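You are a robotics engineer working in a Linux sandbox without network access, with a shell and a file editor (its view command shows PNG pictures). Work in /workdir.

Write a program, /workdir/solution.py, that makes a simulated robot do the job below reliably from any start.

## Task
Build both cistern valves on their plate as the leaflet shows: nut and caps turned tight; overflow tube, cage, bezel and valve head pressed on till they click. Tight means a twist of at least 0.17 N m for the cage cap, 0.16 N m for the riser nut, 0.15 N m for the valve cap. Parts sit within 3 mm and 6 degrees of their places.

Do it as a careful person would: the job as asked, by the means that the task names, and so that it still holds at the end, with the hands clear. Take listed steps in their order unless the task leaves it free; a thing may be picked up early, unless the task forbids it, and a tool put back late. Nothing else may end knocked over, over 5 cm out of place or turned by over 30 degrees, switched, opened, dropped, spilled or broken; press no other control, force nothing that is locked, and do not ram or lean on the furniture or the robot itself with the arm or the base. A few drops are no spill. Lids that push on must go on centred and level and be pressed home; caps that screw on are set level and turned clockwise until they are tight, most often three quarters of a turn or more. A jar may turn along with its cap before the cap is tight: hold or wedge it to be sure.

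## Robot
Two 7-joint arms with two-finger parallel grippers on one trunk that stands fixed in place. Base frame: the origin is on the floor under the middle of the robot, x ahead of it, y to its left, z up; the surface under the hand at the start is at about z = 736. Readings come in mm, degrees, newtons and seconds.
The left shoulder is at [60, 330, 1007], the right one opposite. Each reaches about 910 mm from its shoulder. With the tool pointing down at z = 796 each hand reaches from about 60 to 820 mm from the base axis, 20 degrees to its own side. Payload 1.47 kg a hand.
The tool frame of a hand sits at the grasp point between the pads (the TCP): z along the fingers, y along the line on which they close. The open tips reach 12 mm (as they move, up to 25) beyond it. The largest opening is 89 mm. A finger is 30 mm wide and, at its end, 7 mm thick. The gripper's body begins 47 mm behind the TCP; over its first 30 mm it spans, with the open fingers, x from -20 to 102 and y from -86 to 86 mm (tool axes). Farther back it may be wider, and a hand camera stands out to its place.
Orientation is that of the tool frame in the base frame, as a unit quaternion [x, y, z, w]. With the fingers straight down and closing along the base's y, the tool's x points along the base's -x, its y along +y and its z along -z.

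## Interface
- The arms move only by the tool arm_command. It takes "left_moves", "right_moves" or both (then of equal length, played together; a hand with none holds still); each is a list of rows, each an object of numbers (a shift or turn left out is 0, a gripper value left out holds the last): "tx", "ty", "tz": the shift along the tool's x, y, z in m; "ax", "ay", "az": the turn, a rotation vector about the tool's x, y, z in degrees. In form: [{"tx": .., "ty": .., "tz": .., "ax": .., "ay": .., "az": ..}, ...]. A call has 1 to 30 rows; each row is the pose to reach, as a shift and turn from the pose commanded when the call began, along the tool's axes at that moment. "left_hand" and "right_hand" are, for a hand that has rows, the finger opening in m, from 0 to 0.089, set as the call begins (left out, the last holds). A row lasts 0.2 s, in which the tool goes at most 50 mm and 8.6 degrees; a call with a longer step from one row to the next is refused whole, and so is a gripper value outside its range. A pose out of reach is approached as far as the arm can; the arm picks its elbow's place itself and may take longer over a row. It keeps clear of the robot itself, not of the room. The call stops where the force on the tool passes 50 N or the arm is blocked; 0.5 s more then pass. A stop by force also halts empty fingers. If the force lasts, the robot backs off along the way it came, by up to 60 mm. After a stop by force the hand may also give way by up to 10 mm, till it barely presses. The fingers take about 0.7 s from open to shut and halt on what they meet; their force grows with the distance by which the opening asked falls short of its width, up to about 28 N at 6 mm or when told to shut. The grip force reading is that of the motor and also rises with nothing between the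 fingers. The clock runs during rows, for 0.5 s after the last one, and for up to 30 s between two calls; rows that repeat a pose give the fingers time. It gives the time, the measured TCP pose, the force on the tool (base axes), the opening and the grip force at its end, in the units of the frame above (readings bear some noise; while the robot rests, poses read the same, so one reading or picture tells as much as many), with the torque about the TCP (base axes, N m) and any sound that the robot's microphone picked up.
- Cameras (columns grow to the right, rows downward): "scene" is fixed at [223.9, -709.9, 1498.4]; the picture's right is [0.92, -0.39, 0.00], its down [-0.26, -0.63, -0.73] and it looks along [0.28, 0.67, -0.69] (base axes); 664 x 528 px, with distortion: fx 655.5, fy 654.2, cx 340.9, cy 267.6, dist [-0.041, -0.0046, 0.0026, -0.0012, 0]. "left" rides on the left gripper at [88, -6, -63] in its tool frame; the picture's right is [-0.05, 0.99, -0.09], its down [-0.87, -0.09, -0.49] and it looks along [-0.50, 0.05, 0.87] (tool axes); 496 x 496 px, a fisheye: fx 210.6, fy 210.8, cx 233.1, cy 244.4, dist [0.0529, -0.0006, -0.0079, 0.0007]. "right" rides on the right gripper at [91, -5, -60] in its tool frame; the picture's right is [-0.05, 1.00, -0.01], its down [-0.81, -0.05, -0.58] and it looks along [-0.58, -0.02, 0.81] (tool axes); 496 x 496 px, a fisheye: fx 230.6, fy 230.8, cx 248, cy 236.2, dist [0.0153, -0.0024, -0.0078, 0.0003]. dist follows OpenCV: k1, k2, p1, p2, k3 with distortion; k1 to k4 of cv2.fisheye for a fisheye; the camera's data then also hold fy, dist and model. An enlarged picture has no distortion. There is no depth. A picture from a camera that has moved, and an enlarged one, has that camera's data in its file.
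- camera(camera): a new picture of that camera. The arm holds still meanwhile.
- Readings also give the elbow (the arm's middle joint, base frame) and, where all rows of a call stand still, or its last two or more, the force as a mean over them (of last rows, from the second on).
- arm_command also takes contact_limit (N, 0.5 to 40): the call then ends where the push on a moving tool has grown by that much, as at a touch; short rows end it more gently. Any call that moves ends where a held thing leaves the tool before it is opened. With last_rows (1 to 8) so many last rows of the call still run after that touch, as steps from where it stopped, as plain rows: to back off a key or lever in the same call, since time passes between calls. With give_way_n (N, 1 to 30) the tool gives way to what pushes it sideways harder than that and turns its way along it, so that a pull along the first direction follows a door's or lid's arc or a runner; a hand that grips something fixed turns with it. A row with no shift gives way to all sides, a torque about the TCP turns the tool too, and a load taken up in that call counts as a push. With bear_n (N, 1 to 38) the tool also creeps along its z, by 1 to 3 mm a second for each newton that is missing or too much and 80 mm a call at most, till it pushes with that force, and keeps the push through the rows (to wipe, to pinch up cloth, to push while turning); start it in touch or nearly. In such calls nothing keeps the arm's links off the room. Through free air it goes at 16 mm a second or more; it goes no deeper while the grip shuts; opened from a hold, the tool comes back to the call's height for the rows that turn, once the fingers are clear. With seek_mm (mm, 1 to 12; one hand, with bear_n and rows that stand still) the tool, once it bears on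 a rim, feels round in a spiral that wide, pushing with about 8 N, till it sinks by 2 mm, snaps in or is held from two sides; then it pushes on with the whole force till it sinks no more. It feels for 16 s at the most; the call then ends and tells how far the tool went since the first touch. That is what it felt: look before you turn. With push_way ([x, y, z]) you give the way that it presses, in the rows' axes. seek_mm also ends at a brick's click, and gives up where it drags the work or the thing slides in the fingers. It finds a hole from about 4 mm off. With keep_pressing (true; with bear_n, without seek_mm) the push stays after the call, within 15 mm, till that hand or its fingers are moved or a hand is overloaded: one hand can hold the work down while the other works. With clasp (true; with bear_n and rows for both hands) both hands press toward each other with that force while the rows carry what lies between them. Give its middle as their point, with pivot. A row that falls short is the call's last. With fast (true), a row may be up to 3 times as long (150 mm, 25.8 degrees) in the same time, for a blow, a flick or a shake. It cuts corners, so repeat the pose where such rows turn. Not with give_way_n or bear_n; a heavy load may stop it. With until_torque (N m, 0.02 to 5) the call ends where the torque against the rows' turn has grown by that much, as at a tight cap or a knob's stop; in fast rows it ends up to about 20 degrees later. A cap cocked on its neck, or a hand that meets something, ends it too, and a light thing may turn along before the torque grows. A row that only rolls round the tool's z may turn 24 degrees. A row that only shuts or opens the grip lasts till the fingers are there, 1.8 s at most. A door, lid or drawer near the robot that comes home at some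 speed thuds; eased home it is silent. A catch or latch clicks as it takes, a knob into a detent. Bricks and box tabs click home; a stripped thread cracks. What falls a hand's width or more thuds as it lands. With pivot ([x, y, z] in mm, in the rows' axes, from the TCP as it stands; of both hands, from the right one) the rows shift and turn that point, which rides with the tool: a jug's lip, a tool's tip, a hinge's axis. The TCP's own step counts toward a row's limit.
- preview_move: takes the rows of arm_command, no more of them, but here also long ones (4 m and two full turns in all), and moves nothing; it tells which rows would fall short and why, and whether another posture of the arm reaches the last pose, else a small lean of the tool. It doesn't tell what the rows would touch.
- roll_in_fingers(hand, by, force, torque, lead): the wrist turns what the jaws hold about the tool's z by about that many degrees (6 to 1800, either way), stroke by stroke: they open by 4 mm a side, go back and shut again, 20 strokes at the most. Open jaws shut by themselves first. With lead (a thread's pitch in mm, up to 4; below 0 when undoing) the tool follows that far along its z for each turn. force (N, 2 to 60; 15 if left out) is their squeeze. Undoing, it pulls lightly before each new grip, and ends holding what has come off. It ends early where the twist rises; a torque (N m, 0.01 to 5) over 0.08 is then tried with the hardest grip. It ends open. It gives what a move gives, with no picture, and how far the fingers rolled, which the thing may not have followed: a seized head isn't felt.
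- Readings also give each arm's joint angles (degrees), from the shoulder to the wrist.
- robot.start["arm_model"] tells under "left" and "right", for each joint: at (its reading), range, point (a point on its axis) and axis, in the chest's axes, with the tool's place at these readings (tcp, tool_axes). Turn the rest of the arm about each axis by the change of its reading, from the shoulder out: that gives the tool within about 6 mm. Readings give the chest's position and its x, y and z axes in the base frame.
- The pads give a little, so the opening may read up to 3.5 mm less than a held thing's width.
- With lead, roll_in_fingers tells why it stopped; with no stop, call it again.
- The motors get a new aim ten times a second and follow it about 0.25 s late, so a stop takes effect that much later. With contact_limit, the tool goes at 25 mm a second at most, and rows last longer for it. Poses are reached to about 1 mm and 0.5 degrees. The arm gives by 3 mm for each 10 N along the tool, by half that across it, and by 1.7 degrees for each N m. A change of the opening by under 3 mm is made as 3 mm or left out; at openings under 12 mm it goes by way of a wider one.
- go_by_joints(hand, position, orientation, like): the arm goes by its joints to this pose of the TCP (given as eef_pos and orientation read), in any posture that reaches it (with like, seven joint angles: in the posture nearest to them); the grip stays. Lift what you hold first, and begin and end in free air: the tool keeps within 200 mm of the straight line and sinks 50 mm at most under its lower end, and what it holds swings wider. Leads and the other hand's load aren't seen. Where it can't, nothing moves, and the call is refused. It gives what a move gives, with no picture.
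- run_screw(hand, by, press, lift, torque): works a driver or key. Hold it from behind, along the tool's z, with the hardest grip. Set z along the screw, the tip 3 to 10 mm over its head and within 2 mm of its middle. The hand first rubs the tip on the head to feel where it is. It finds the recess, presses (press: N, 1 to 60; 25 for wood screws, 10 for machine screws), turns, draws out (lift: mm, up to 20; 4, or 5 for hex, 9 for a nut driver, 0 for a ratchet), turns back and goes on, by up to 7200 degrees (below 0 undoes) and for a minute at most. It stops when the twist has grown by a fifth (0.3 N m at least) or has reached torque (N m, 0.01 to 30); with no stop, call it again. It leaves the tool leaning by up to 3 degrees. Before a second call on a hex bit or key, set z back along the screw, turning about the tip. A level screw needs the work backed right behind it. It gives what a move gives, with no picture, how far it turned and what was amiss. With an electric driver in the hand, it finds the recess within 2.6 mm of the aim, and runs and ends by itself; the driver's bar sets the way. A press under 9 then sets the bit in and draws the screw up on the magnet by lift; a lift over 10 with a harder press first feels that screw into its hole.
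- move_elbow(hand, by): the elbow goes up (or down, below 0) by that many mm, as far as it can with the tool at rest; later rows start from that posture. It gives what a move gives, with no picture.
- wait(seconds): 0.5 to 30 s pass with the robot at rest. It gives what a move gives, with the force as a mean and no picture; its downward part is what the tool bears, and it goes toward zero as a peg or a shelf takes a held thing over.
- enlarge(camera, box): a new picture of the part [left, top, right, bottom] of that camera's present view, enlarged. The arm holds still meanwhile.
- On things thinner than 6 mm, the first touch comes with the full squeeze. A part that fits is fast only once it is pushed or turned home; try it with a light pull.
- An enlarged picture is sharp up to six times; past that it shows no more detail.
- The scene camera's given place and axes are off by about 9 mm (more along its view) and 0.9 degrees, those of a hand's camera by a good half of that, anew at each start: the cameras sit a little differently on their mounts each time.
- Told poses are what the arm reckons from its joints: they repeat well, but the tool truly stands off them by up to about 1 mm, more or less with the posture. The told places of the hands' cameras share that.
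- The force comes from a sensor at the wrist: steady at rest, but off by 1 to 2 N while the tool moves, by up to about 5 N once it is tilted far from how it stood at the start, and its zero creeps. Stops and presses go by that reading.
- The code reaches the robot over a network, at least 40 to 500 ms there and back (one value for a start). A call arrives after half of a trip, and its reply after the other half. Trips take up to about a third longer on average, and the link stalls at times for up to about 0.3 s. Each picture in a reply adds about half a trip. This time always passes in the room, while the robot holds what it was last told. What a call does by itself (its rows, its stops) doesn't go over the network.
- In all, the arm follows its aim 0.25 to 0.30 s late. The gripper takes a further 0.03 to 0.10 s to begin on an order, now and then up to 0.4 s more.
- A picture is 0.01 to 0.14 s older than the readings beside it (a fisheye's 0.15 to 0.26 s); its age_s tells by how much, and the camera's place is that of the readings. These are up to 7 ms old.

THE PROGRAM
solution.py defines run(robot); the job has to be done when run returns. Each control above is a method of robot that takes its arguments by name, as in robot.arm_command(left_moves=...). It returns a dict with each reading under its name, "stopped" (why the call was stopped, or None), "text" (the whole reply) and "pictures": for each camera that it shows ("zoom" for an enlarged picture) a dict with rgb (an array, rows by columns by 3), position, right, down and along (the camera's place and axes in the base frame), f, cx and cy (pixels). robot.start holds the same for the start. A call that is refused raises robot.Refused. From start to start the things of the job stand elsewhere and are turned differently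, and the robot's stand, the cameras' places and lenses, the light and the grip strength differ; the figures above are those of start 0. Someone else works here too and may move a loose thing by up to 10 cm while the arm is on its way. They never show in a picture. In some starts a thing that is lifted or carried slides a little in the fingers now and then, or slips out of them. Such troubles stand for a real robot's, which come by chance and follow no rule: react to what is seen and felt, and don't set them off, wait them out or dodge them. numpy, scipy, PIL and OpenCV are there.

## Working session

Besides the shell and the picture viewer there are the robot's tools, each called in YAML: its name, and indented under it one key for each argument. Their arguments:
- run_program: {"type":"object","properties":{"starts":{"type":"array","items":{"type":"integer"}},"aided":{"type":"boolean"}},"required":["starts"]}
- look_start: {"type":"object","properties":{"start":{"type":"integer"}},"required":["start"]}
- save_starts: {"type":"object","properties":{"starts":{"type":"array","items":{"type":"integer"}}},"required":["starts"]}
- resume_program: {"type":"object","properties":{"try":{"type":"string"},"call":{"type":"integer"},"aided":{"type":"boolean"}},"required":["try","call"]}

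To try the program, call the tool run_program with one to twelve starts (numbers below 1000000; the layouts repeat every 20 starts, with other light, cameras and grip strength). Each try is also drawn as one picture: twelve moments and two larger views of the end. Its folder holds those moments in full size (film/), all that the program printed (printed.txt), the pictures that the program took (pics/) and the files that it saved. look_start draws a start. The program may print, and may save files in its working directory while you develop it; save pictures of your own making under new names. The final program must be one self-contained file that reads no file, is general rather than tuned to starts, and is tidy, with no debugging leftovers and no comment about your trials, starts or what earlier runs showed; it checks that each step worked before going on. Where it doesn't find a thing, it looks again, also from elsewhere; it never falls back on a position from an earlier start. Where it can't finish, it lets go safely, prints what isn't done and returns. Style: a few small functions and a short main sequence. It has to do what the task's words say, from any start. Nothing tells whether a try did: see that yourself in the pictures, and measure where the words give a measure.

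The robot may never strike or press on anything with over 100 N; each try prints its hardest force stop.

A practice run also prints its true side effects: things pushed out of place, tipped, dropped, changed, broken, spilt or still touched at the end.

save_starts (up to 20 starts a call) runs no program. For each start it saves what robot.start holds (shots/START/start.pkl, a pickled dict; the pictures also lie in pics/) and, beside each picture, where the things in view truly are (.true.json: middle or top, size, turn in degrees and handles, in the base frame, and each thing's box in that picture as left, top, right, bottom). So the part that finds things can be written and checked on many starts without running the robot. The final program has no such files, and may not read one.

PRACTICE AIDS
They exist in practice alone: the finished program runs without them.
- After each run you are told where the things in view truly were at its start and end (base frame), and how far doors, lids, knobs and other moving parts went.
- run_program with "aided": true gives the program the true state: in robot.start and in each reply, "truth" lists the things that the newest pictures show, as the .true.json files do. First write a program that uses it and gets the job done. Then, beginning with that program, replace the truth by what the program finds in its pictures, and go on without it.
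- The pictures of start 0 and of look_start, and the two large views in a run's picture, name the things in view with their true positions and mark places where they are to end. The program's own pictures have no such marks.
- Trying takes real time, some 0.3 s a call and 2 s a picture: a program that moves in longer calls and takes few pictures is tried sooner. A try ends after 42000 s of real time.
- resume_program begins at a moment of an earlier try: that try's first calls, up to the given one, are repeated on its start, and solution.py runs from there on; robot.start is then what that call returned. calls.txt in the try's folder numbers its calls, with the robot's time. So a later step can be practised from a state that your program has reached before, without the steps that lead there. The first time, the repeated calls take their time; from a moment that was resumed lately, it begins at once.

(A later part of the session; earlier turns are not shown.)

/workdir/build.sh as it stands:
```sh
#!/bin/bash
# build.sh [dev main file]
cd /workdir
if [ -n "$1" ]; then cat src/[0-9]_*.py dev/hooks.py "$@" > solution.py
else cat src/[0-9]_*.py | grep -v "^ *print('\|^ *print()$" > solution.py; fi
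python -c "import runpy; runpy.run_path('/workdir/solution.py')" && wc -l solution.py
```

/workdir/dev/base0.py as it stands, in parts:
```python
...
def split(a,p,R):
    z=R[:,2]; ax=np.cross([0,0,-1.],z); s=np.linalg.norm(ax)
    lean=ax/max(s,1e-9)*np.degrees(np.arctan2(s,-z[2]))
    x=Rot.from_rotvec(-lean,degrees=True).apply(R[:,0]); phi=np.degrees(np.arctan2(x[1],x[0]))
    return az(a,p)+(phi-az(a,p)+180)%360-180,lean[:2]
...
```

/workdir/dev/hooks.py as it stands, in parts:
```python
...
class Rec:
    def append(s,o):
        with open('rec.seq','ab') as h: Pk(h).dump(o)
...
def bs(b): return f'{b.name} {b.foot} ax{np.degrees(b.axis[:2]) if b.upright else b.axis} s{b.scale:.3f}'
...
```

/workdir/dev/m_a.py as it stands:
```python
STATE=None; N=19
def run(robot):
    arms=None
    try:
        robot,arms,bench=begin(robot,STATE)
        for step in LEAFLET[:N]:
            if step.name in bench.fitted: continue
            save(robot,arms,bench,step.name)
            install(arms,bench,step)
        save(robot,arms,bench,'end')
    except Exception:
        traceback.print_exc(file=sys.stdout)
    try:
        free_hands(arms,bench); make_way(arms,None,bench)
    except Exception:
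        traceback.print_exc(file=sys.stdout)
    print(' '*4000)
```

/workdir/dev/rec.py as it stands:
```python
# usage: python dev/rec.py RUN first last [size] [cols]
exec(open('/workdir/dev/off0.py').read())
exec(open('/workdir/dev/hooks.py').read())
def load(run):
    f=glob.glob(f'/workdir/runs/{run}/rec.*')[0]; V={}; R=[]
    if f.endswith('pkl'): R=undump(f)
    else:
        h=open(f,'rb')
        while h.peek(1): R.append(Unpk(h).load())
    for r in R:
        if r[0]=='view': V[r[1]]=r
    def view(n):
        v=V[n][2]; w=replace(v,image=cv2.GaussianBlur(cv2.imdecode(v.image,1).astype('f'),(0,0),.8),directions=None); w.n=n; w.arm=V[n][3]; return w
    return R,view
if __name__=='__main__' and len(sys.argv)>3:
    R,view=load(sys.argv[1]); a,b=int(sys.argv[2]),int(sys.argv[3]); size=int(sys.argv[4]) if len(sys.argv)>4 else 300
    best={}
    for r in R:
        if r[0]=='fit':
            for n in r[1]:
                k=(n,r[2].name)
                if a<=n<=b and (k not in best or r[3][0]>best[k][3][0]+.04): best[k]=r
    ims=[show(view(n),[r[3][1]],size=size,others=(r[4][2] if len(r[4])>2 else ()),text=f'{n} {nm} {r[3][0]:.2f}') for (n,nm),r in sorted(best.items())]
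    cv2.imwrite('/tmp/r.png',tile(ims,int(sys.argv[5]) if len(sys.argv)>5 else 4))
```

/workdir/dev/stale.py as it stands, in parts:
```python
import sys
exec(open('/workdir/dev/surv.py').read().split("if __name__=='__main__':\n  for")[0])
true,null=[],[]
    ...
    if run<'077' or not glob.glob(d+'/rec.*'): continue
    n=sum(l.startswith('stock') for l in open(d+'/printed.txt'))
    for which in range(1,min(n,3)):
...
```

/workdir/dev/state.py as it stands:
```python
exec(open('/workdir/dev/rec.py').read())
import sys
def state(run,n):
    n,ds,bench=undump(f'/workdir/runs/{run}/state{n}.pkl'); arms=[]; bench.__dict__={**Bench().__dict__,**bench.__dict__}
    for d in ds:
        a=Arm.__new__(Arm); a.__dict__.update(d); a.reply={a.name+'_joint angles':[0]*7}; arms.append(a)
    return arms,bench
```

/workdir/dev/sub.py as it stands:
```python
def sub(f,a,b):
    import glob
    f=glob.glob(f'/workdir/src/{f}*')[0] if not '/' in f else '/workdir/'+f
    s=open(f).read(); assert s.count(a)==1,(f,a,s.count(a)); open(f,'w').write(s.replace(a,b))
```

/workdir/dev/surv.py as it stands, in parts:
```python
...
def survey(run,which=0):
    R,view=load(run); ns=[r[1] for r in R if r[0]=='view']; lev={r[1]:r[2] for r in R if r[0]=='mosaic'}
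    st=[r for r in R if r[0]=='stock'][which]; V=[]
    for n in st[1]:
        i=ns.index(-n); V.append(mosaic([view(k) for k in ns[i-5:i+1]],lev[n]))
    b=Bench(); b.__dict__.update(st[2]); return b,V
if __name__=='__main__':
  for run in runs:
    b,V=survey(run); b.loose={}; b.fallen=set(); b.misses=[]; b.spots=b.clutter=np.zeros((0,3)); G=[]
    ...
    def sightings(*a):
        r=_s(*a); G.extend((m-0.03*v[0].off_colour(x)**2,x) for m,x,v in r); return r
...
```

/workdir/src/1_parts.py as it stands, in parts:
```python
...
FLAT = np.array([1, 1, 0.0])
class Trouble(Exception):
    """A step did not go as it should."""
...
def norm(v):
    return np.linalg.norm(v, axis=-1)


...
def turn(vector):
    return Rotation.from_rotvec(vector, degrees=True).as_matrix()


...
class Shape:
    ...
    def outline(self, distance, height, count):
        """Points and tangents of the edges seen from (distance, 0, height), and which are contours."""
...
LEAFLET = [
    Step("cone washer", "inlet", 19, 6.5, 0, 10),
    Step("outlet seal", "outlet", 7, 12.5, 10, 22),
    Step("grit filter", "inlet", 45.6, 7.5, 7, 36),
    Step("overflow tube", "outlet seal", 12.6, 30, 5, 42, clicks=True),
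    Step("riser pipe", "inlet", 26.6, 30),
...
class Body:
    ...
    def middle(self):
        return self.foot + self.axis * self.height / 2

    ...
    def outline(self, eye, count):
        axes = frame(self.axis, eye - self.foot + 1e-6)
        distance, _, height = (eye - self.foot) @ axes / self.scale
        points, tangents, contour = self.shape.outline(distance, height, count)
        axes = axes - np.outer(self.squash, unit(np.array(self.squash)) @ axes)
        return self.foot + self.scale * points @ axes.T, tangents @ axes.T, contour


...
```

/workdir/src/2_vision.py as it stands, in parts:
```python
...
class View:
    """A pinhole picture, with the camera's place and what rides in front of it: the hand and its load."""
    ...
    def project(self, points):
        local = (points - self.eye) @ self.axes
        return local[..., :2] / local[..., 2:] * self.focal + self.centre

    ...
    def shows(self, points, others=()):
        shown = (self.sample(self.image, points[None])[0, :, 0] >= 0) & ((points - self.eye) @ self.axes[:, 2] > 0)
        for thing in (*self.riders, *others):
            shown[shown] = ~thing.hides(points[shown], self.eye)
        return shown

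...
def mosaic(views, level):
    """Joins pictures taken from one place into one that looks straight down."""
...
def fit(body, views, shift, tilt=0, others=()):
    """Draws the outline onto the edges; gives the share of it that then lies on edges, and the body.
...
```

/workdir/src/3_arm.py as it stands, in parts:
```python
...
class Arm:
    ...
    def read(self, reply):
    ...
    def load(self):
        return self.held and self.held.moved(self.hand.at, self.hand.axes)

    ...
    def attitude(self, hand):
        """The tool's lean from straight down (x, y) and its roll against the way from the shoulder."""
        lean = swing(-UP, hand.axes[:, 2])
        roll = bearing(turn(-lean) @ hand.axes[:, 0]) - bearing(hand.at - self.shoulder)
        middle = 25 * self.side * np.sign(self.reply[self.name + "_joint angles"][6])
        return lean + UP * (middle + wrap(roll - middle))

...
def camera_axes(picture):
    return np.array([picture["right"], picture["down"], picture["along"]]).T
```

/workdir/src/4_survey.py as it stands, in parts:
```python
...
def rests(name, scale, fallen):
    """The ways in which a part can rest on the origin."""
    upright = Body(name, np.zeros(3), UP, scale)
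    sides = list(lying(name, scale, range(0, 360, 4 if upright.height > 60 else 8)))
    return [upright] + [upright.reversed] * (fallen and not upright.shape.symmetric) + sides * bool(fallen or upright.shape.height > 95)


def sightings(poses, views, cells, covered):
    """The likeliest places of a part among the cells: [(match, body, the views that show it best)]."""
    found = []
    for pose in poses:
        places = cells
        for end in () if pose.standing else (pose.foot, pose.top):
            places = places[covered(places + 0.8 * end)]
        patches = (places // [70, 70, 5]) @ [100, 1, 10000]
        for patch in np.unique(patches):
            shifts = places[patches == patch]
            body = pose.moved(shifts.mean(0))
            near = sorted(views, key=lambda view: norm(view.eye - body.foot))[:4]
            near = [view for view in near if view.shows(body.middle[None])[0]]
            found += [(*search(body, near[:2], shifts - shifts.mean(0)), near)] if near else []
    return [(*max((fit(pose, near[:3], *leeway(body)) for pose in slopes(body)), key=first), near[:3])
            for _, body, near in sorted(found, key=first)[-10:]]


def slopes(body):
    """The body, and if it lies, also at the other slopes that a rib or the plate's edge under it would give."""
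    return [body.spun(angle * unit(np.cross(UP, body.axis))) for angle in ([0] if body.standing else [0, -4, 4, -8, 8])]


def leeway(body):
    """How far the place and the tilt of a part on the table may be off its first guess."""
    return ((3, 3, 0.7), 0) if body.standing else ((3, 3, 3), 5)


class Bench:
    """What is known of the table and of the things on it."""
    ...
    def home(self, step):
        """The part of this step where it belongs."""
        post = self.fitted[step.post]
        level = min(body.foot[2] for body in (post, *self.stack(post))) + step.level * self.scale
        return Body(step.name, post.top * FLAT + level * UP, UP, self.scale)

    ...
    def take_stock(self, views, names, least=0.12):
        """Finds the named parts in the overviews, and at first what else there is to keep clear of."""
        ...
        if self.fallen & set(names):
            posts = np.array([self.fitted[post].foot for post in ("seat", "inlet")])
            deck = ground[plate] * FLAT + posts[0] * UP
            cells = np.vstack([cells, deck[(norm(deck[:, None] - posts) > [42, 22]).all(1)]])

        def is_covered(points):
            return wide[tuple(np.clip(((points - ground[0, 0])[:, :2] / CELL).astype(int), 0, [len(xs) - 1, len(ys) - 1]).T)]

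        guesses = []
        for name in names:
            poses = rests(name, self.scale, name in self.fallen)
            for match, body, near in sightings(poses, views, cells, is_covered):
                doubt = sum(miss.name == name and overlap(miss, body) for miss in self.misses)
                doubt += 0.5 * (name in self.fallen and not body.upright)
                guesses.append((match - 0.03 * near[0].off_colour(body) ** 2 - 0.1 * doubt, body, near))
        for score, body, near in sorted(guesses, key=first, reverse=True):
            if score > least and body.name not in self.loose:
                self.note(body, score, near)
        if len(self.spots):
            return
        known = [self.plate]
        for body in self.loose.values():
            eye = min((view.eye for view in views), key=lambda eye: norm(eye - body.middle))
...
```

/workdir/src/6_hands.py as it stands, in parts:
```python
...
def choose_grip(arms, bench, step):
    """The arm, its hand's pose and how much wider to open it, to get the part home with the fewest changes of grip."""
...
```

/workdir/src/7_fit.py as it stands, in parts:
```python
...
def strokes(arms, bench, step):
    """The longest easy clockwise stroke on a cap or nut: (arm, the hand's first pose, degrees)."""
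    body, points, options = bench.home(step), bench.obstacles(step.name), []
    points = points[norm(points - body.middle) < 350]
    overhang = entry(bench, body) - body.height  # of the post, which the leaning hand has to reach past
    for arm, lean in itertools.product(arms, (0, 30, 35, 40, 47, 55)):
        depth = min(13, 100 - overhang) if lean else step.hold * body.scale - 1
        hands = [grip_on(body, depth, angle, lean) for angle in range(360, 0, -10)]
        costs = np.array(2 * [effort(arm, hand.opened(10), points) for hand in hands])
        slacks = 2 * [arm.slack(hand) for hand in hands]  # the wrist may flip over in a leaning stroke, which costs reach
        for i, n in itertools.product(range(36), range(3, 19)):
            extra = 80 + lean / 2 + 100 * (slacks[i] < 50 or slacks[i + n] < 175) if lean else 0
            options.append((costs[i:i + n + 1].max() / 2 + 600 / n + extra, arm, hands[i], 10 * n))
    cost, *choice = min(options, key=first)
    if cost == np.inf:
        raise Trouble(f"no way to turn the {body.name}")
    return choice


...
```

```bash
cd /workdir && cat > dev/relook.py <<'E'
# python dev/relook.py PART_OF N RUNGLOB... : replays the searches for single parts offline, against the truth
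import sys; part,of=map(int,sys.argv[1:3]); pats=sys.argv[3:]
exec(open('/workdir/dev/surv.py').read().split("if __name__=='__main__':\n  for")[0])
for d in sorted(d for p in pats for d in glob.glob('runs/'+p))[part::of]:
    run=d[5:]
    if not glob.glob(d+'/rec.seq') or sum(l.startswith('stock') for l in open(d+'/printed.txt'))<1: continue
    try: R,view=load(run)
    except Exception: continue
    ns=[r[1] for r in R if r[0]=='view']; lev={r[1]:r[2] for r in R if r[0]=='mosaic'}; TR={r[1]:r[4] for r in R if r[0]=='view'}
    steps=[(int(l.split('call ')[1].split(',')[0]),l[3:].split(' at call')[0]) for l in open(d+'/printed.txt') if l.startswith('== ')]
    ST=[r for r in R if r[0]=='stock']; seen=set()
    for st,nx in zip(ST,ST[1:]+[None]):
        if nx and nx[1][0]==st[1][0]: continue
        name=[s for n,s in steps if n<-st[1][0]]
        if not name or name[-1] not in st[2].get('fallen',()): continue
        name=name[-1]; T=[x for n in st[1] for k in ns[ns.index(-n)-5:ns.index(-n)+1] for x in TR[k] or [] if x['name']==name]
        key=(name,tuple(np.round(T[-1]['centre'])) if T else 0)
        if key in seen: continue
        seen.add(key)
        V=[mosaic([view(k) for k in ns[ns.index(-n)-5:ns.index(-n)+1]],lev[n]) for n in st[1]]
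        b=Bench(); b.__dict__.update(st[2]); old=b.loose.pop(name,None); b.misses=[]; others=set(b.loose); got=[]
        def note(x,s,v,b=b):
            Bench.note(b,x,s,v); got.append(s)
        b.note=note; t0=time.time()
        for k in range(2,len(V)+1,2):
            b.take_stock(V[:k],[name],0.33 if k<8 else 0.12)
            if name in b.loose: break
        e=lambda x:'none' if x is None else '%.0f'%norm((x.middle-T[-1]['centre'])[:2]) if T else str(x.middle[:2].round())
        print(run,name,T[-1]['centre'] if T else '',T[-1].get('tilt') if T else '','old',e(old),len(V),'new',e(b.loose.get(name)),k,'%.2f'%got[-1] if name in b.loose else '',others-set(b.loose) or '','%.0fs'%(time.time()-t0),flush=True)
E
python - <<'E'
exec(open('/workdir/dev/sub.py').read())
sub('4_','''    return [(*max((fit(pose, near[:3], *leeway(body)) for pose in slopes(body)), key=first), near[:3])
            for _, body, near in sorted(found, key=first)[-10:]]
''','''    best = []
    for _, body, near in sorted(found, key=first, reverse=True):
        if len(best) < 10 or len(best) < 24 and sum(norm(body.middle - other.middle) < 25 for other, _ in best) < 2:
            best.append((body, near[:3]))
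    return [(*max((fit(pose, near, *leeway(body)) for pose in slopes(body)), key=first), near) for body, near in best]
''')
sub('4_','''        guesses = []
        for name in names:
            poses = rests(name, self.scale, name in self.fallen)
            for match, body, near in sightings(poses, views, cells, is_covered):
''','''        guesses, taken = [], np.zeros(len(cells), bool)
        for body in self.loose.values():
            taken |= norm((cells - body.middle) * FLAT) < norm((body.skin - body.middle) * FLAT).max()
        for name, places in itertools.product(names, (cells[~taken], cells[taken])):
            poses = rests(name, self.scale, name in self.fallen)
            for match, body, near in sightings(poses, views, places, is_covered):
''')
E
export OMP_NUM_THREADS=1; (timeout 560 python dev/relook.py 0 2 '07[3-9]*' '08*' > /tmp/o0 2>&1 & timeout 560 python dev/relook.py 1 2 '07[3-9]*' '08*' > /tmp/o1 2>&1; wait); cat /tmp/o0 /tmp/o1 | sed 's/\.0//g;s/_start/_/' | sort
```

```text
076_53 centre button [398, 197, 752] 90 old 1 2 new 1 2 0.54  4s
076_53 centre button [479, 342, 752] 90 old 1 2 new 1 2 0.57  5s
077_25 valve head   old [ 543. -278.] 2 new [ 543. -278.] 2 0.65  13s
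077_45 riser nut   old [364. -89.] 2 new [364. -89.] 2 0.58  11s
077_45 riser pipe [363, -84, 758] 92 old 0 2 new 0 2 0.78  14s
077_50 fill float [186, -355, 747] 37 old none 8 new 407 2 0.40  7s
077_50 fill float [186, -364, 747] 36 old 287 8 new 413 8 0.22  41s
077_50 fill float [187, -325, 745] 37 old none 8 new 383 2 0.39  6s
077_50 fill float [187, -332, 746] 37 old none 8 new 389 2 0.39  7s
077_50 fill float [187, -339, 746] 37 old none 8 new 394 2 0.39  7s
077_50 fill float [187, -346, 746] 37 old none 8 new 399 2 0.39  7s
077_55 cone washer [521, -213, 751] 0 old 1 2 new 1 2 0.50  9s
077_55 riser nut   old none 8 new [656. 193.] 8 0.26  52s
077_57 overflow tube [550, 235, 769] 90 old 1 2 new 1 2 0.41  14s
079_60 valve cap   old [343. 232.] 2 new [343. 232.] 2 0.52  6s
079_75 cage cap [550, 310, 759] 180 old 2 2 new 2 2 0.52  11s
079_75 overflow tube [525, 268, 764] 94 old 2 2 new 2 2 0.51  17s
080_66 valve cap   old [ 571. -230.] 2 new [ 571. -230.] 2 0.71  5s
080_67 cage cap [513, -257, 744] 0 old 0 2 new 0 2 0.51  8s
080_67 full flush float [579, 243, 740] 180 old 1 2 new 1 2 0.59  8s
080_68 outlet seal [614, 456, 748] 0 old 1 2 new 1 2 0.68  1s
080_71 full flush float [653, 189, 742] 0 old 2 2 new 2 2 0.69  9s
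080_71 half flush float [704, -360, 747] 0 old 1 2 new 1 2 0.77  6s
080_71 half flush float [716, -264, 747] 0 old 1 2 new 1 2 0.76  6s
080_71 ring button [484, 307, 746] 0 old 1 2 new 1 2 0.63  4s
080_74 cage cap [360, -66, 760] 0 old 0 2 new 0 2 0.51  8s
084_115 grit filter [614, -144, 755] 77 old 490 8 new 0 2 0.53  17s
```

```bash
cd /workdir && python - <<'E'
exec(open('/workdir/dev/sub.py').read())
sub('6_','''    if cost == np.inf:
        raise Trouble(f"no way to take''','''    if cost == np.inf:
        bench.misses.append(body)
        raise Trouble(f"no way to take''')
E
ls runs/083_start115/pics | grep "^4[3-5].*json" | cut -c1-3 | tr '\n' ' '; cat > /tmp/a.py <<'E'
exec(open('/workdir/dev/state.py').read())
exec(open('/workdir/dev/surv.py').read().split("if __name__=='__main__':\n  for")[0].split('\n',3)[3])
import json,re
arms,b=state('084_start115',288); arm=arms[0]
fs=[f for f in sorted(glob.glob('runs/083_start115/pics/4[3-9]?_zoom.json'))]
J=[json.load(open(f)) for f in fs]; groups=[list(g) for _,g in itertools.groupby(zip(fs,J),key=lambda x:np.round(np.array(x[1]['position'])/30).tolist())]; V=[]
for g in [g for g in groups if len(g)==6][:2]:
    vs=[]
    for f,j in g:
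        ax=camera_axes(j); vs.append(View(cv2.GaussianBlur(cv2.imread(f[:-4]+'png')[...,::-1].astype('f'),(0,0),.8),arm.datum+j['position']+ax@arm.mount[:3],ax@turn(arm.mount[3:]),j['f'],np.array([j['cx'],j['cy']])-.5,[],arm.white))
    V.append(mosaic(vs,b.level)); print(V[-1].eye)
for s in LEAFLET[:3]: b.fitted[s.name]=b.home(s); b.loose.pop(s.name,0)
name='overflow tube'; del b.loose[name]; b.fallen.add(name); others=set(b.loose)
b.take_stock(V,[name],.33); k=others-set(b.loose); print(bs(b.loose[name]),b.loose[name].middle,k)
b.fallen|=k; b.take_stock(V,k,.33); print([bs(b.loose[n]) for n in k])
a,h,room=choose_grip(arms,b,LEAFLET[3]); print(a.name,h.at,a.attitude(h),room)
ims=[]
for run,name,W in (('077_start50','fill float',None),('077_start55','riser nut',None)):
    R,view=load(run); ST=[r for r in R if r[0]=='stock']; W=[i for i,r in enumerate(ST) if len(r[1])==8 and name in r[2]['fallen']][0]
    b,V=survey(run,W); b.loose.pop(name,0); b.misses=[]
    for k in (2,4,6,8):
        b.take_stock(V[:k],[name],.33 if k<8 else .12)
        if name in b.loose: break
    x=b.loose[name]; print(bs(x),{n:b.fitted[n].foot for n in('seat','inlet')})
    for v in [v for v in sorted(V[:k],key=lambda v:norm(v.eye-x.foot)) if v.shows(x.middle[None])[0]][:2]:
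        im=np.nan_to_num(v.image).astype('u1')[...,::-1].copy()
        for p in v.project(v.outline(x)[0]): cv2.circle(im,p.round().astype(int),0,(0,0,255))
        u=v.project(x.middle).astype(int); ims.append(cv2.resize(np.pad(im,((900,900),(900,900),(0,0)))[u[1]+780:u[1]+1020,u[0]+780:u[0]+1020],(360,360)))
cv2.imwrite('/tmp/r.png',np.hstack(ims))
E
rm /tmp/r.png; python /tmp/a.py
```

```text
431 432 433 434 435 436 440 441 442 443 444 445 448 449 450 451 452 453 459 [ 421.78  137.05 1170.42]
[ 681.28  136.84 1171.61]
overflow tube [432.39 350.43 760.13] ax[ 0.97  0.23 -0.08] s1.020 [483.75 362.87 755.99] {'ring button'}
['ring button [470.05 393.25 739.7 ] ax[0. 0.] s1.020']
left [512.24 356.91 775.52] [24.17 26.2  13.08] 22
fill float [416.55 -32.91 775.58] ax[ 1.   -0.09  0.02] s0.982 {'seat': array([468.72, -63.92, 751.1 ]), 'inlet': array([ 458.25, -185.04,  750.06])}
riser nut [644.71 192.97 771.51] ax[ 1.    0.01 -0.03] s1.021 {'seat': array([611.08, 153.33, 751.13]), 'inlet': array([611.48,  24.76, 750.19])}
```

View /tmp/r.png

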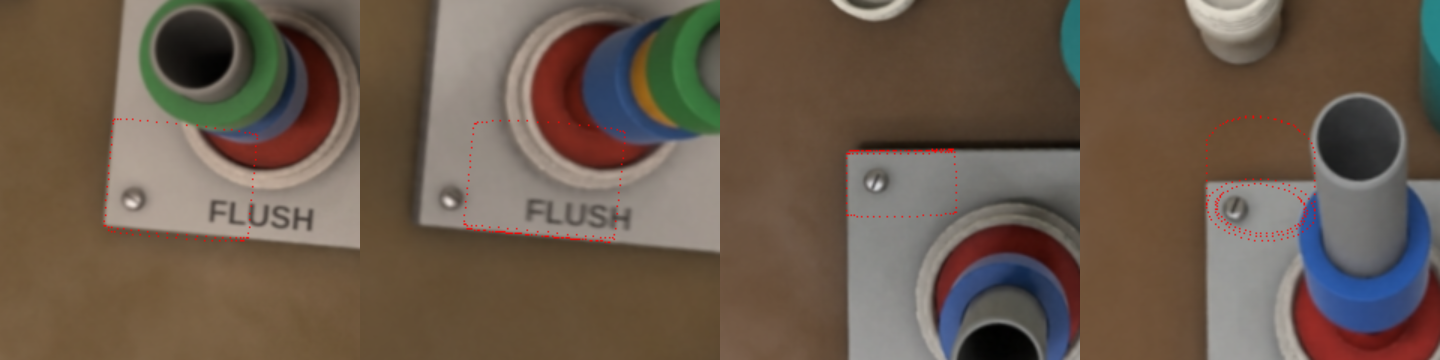

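```bash
cd /workdir && python - <<'E'
exec(open('/workdir/dev/sub.py').read())
sub('4_','''                doubt += 0.5 * (name in self.fallen and not body.upright)
''','''                if name in self.fallen and not body.upright:
                    doubt += 0.5 + (body.lowest > self.level + 6)  # the plate's corners look like a lying part
''')
E
export OMP_NUM_THREADS=1; (python dev/surv.py 080_start65 080_start71 079_start60 079_start62 079_start78 > /tmp/o0 2>&1 & python dev/surv.py 080_start79 080_start66 080_start72 077_start48 077_start57 > /tmp/o1 2>&1; wait); cat /tmp/o0 /tmp/o1 | cut -c1-260; ./build.sh dev/m_a.py
```

```text
080_start65 31s wash 57/25, seal 57/6, filt 36/5, tube 49/19, pipe 69/20, floa 70/-1, nut 52/14?, spac 72/-10, stop 49/3, floa 69/-8, floa 66/-9, cage 47/-16, head 58/12?, cap 46/12, diap 74/-4, beze 53/12, cap 47/-5?, butt 54/8, butt 71/21
080_start71 27s wash 63/17, seal 61/-1, filt 33/7, tube 38/14, pipe 71/20, floa 74/0, nut 49/11?, spac 60/-15, stop 54/-3, floa 65/-10, floa 75/-3, cage 47/9, head 66/14?, cap 59/16, diap 61/-6, beze 39/11, cap 57/-11?, butt 61/7, butt 64/24
079_start60 31s wash 57/8, seal 60/0, filt 38/6, tube 52/27, pipe 60/23, floa 72/-7, nut 57/6?, spac 74/-21, stop 53/-6, floa 75/-17, floa 57/-9, cage 60/34, head 70/0?, cap 47/0, diap 62/-11, beze 49/8, cap 58/-10?, butt 61/6, butt 62/18
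079_start62 32s wash 58/29, seal 54/8, filt 38/5, tube 53/20, pipe 49/13, floa 72/5, nut 61/11?, spac 68/-7, stop 65/1, floa 72/-3, floa 73/-4, cage 28/-13, head 64/13?, cap 59/14, diap 66/-1, beze 47/10, cap 51/-5?, butt 61/8, butt 68/23
079_start78 34s wash 63/25, seal 47/-1, filt 45/3, tube 59/25, pipe 51/13, floa 81/2, nut 61/14?, spac 69/-5, stop 60/-2, floa 68/-6, floa 66/-6, cage 49/25, head 60/12?, cap 56/15, diap 68/-3, beze 58/11, cap 68/-5?, butt 64/7, butt 68/22
080_start79 27s wash 66/22, seal 51/11, filt 38/14, tube 49/14, pipe 60/15, floa 77/-1, nut 50/15?, spac 65/-11, stop 33/-1, floa 71/-5, floa 53/-5, cage 59/-17, head 70/14?, cap 61/17, diap 71/-0, beze 52/14, cap 63/-6?, butt 54/7, butt 53/26
080_start66 27s wash 59/20, seal 67/-3, filt 20/3, tube 60/-8, pipe 67/8, floa 68/-1, nut 59/14?, spac 78/-10, stop 58/-1, floa 74/-6, floa 67/0, cage 50/-43, head 67/9?, cap 58/12, diap 63/-7, beze 53/9, cap 56/-6?, butt 49/4, butt 69/21
080_start72 24s wash 53/0, seal 65/0, filt 42/1, tube 68/29, pipe 65/23, floa 77/0, nut 58/0?, spac 75/0, stop 58/0, floa 81/0, floa 68/6, cage 51/28, head 71/0?, cap 61/0, diap 55/-7, beze 51/7, cap 61/-14?, butt 69/4, butt 70/16
077_start48 33s wash 55/21, seal 64/-5, filt 44/-8, tube 55/-40, pipe 62/7, floa 77/4, nut 60/6?, spac 63/-17, stop 56/-6, floa 62/-7, floa 56/-0, cage 52/0, head 57/5?, cap 52/3, diap 57/-7, beze 54/7, cap 63/-2?, butt 54/-3, butt 66/13
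077_start57 36s wash 52/21, seal 42/2, filt 37/1, tube 48/34, pipe 72/10, floa 69/-1, nut 52/11?, spac 59/-13, stop 61/-7, floa 65/-12, floa 76/1, cage 45/-15, head 66/13?, cap 55/12, diap 61/-8, beze 46/7, cap 49/-10?, butt 51/8, butt 54/20
1801 solution.py
```

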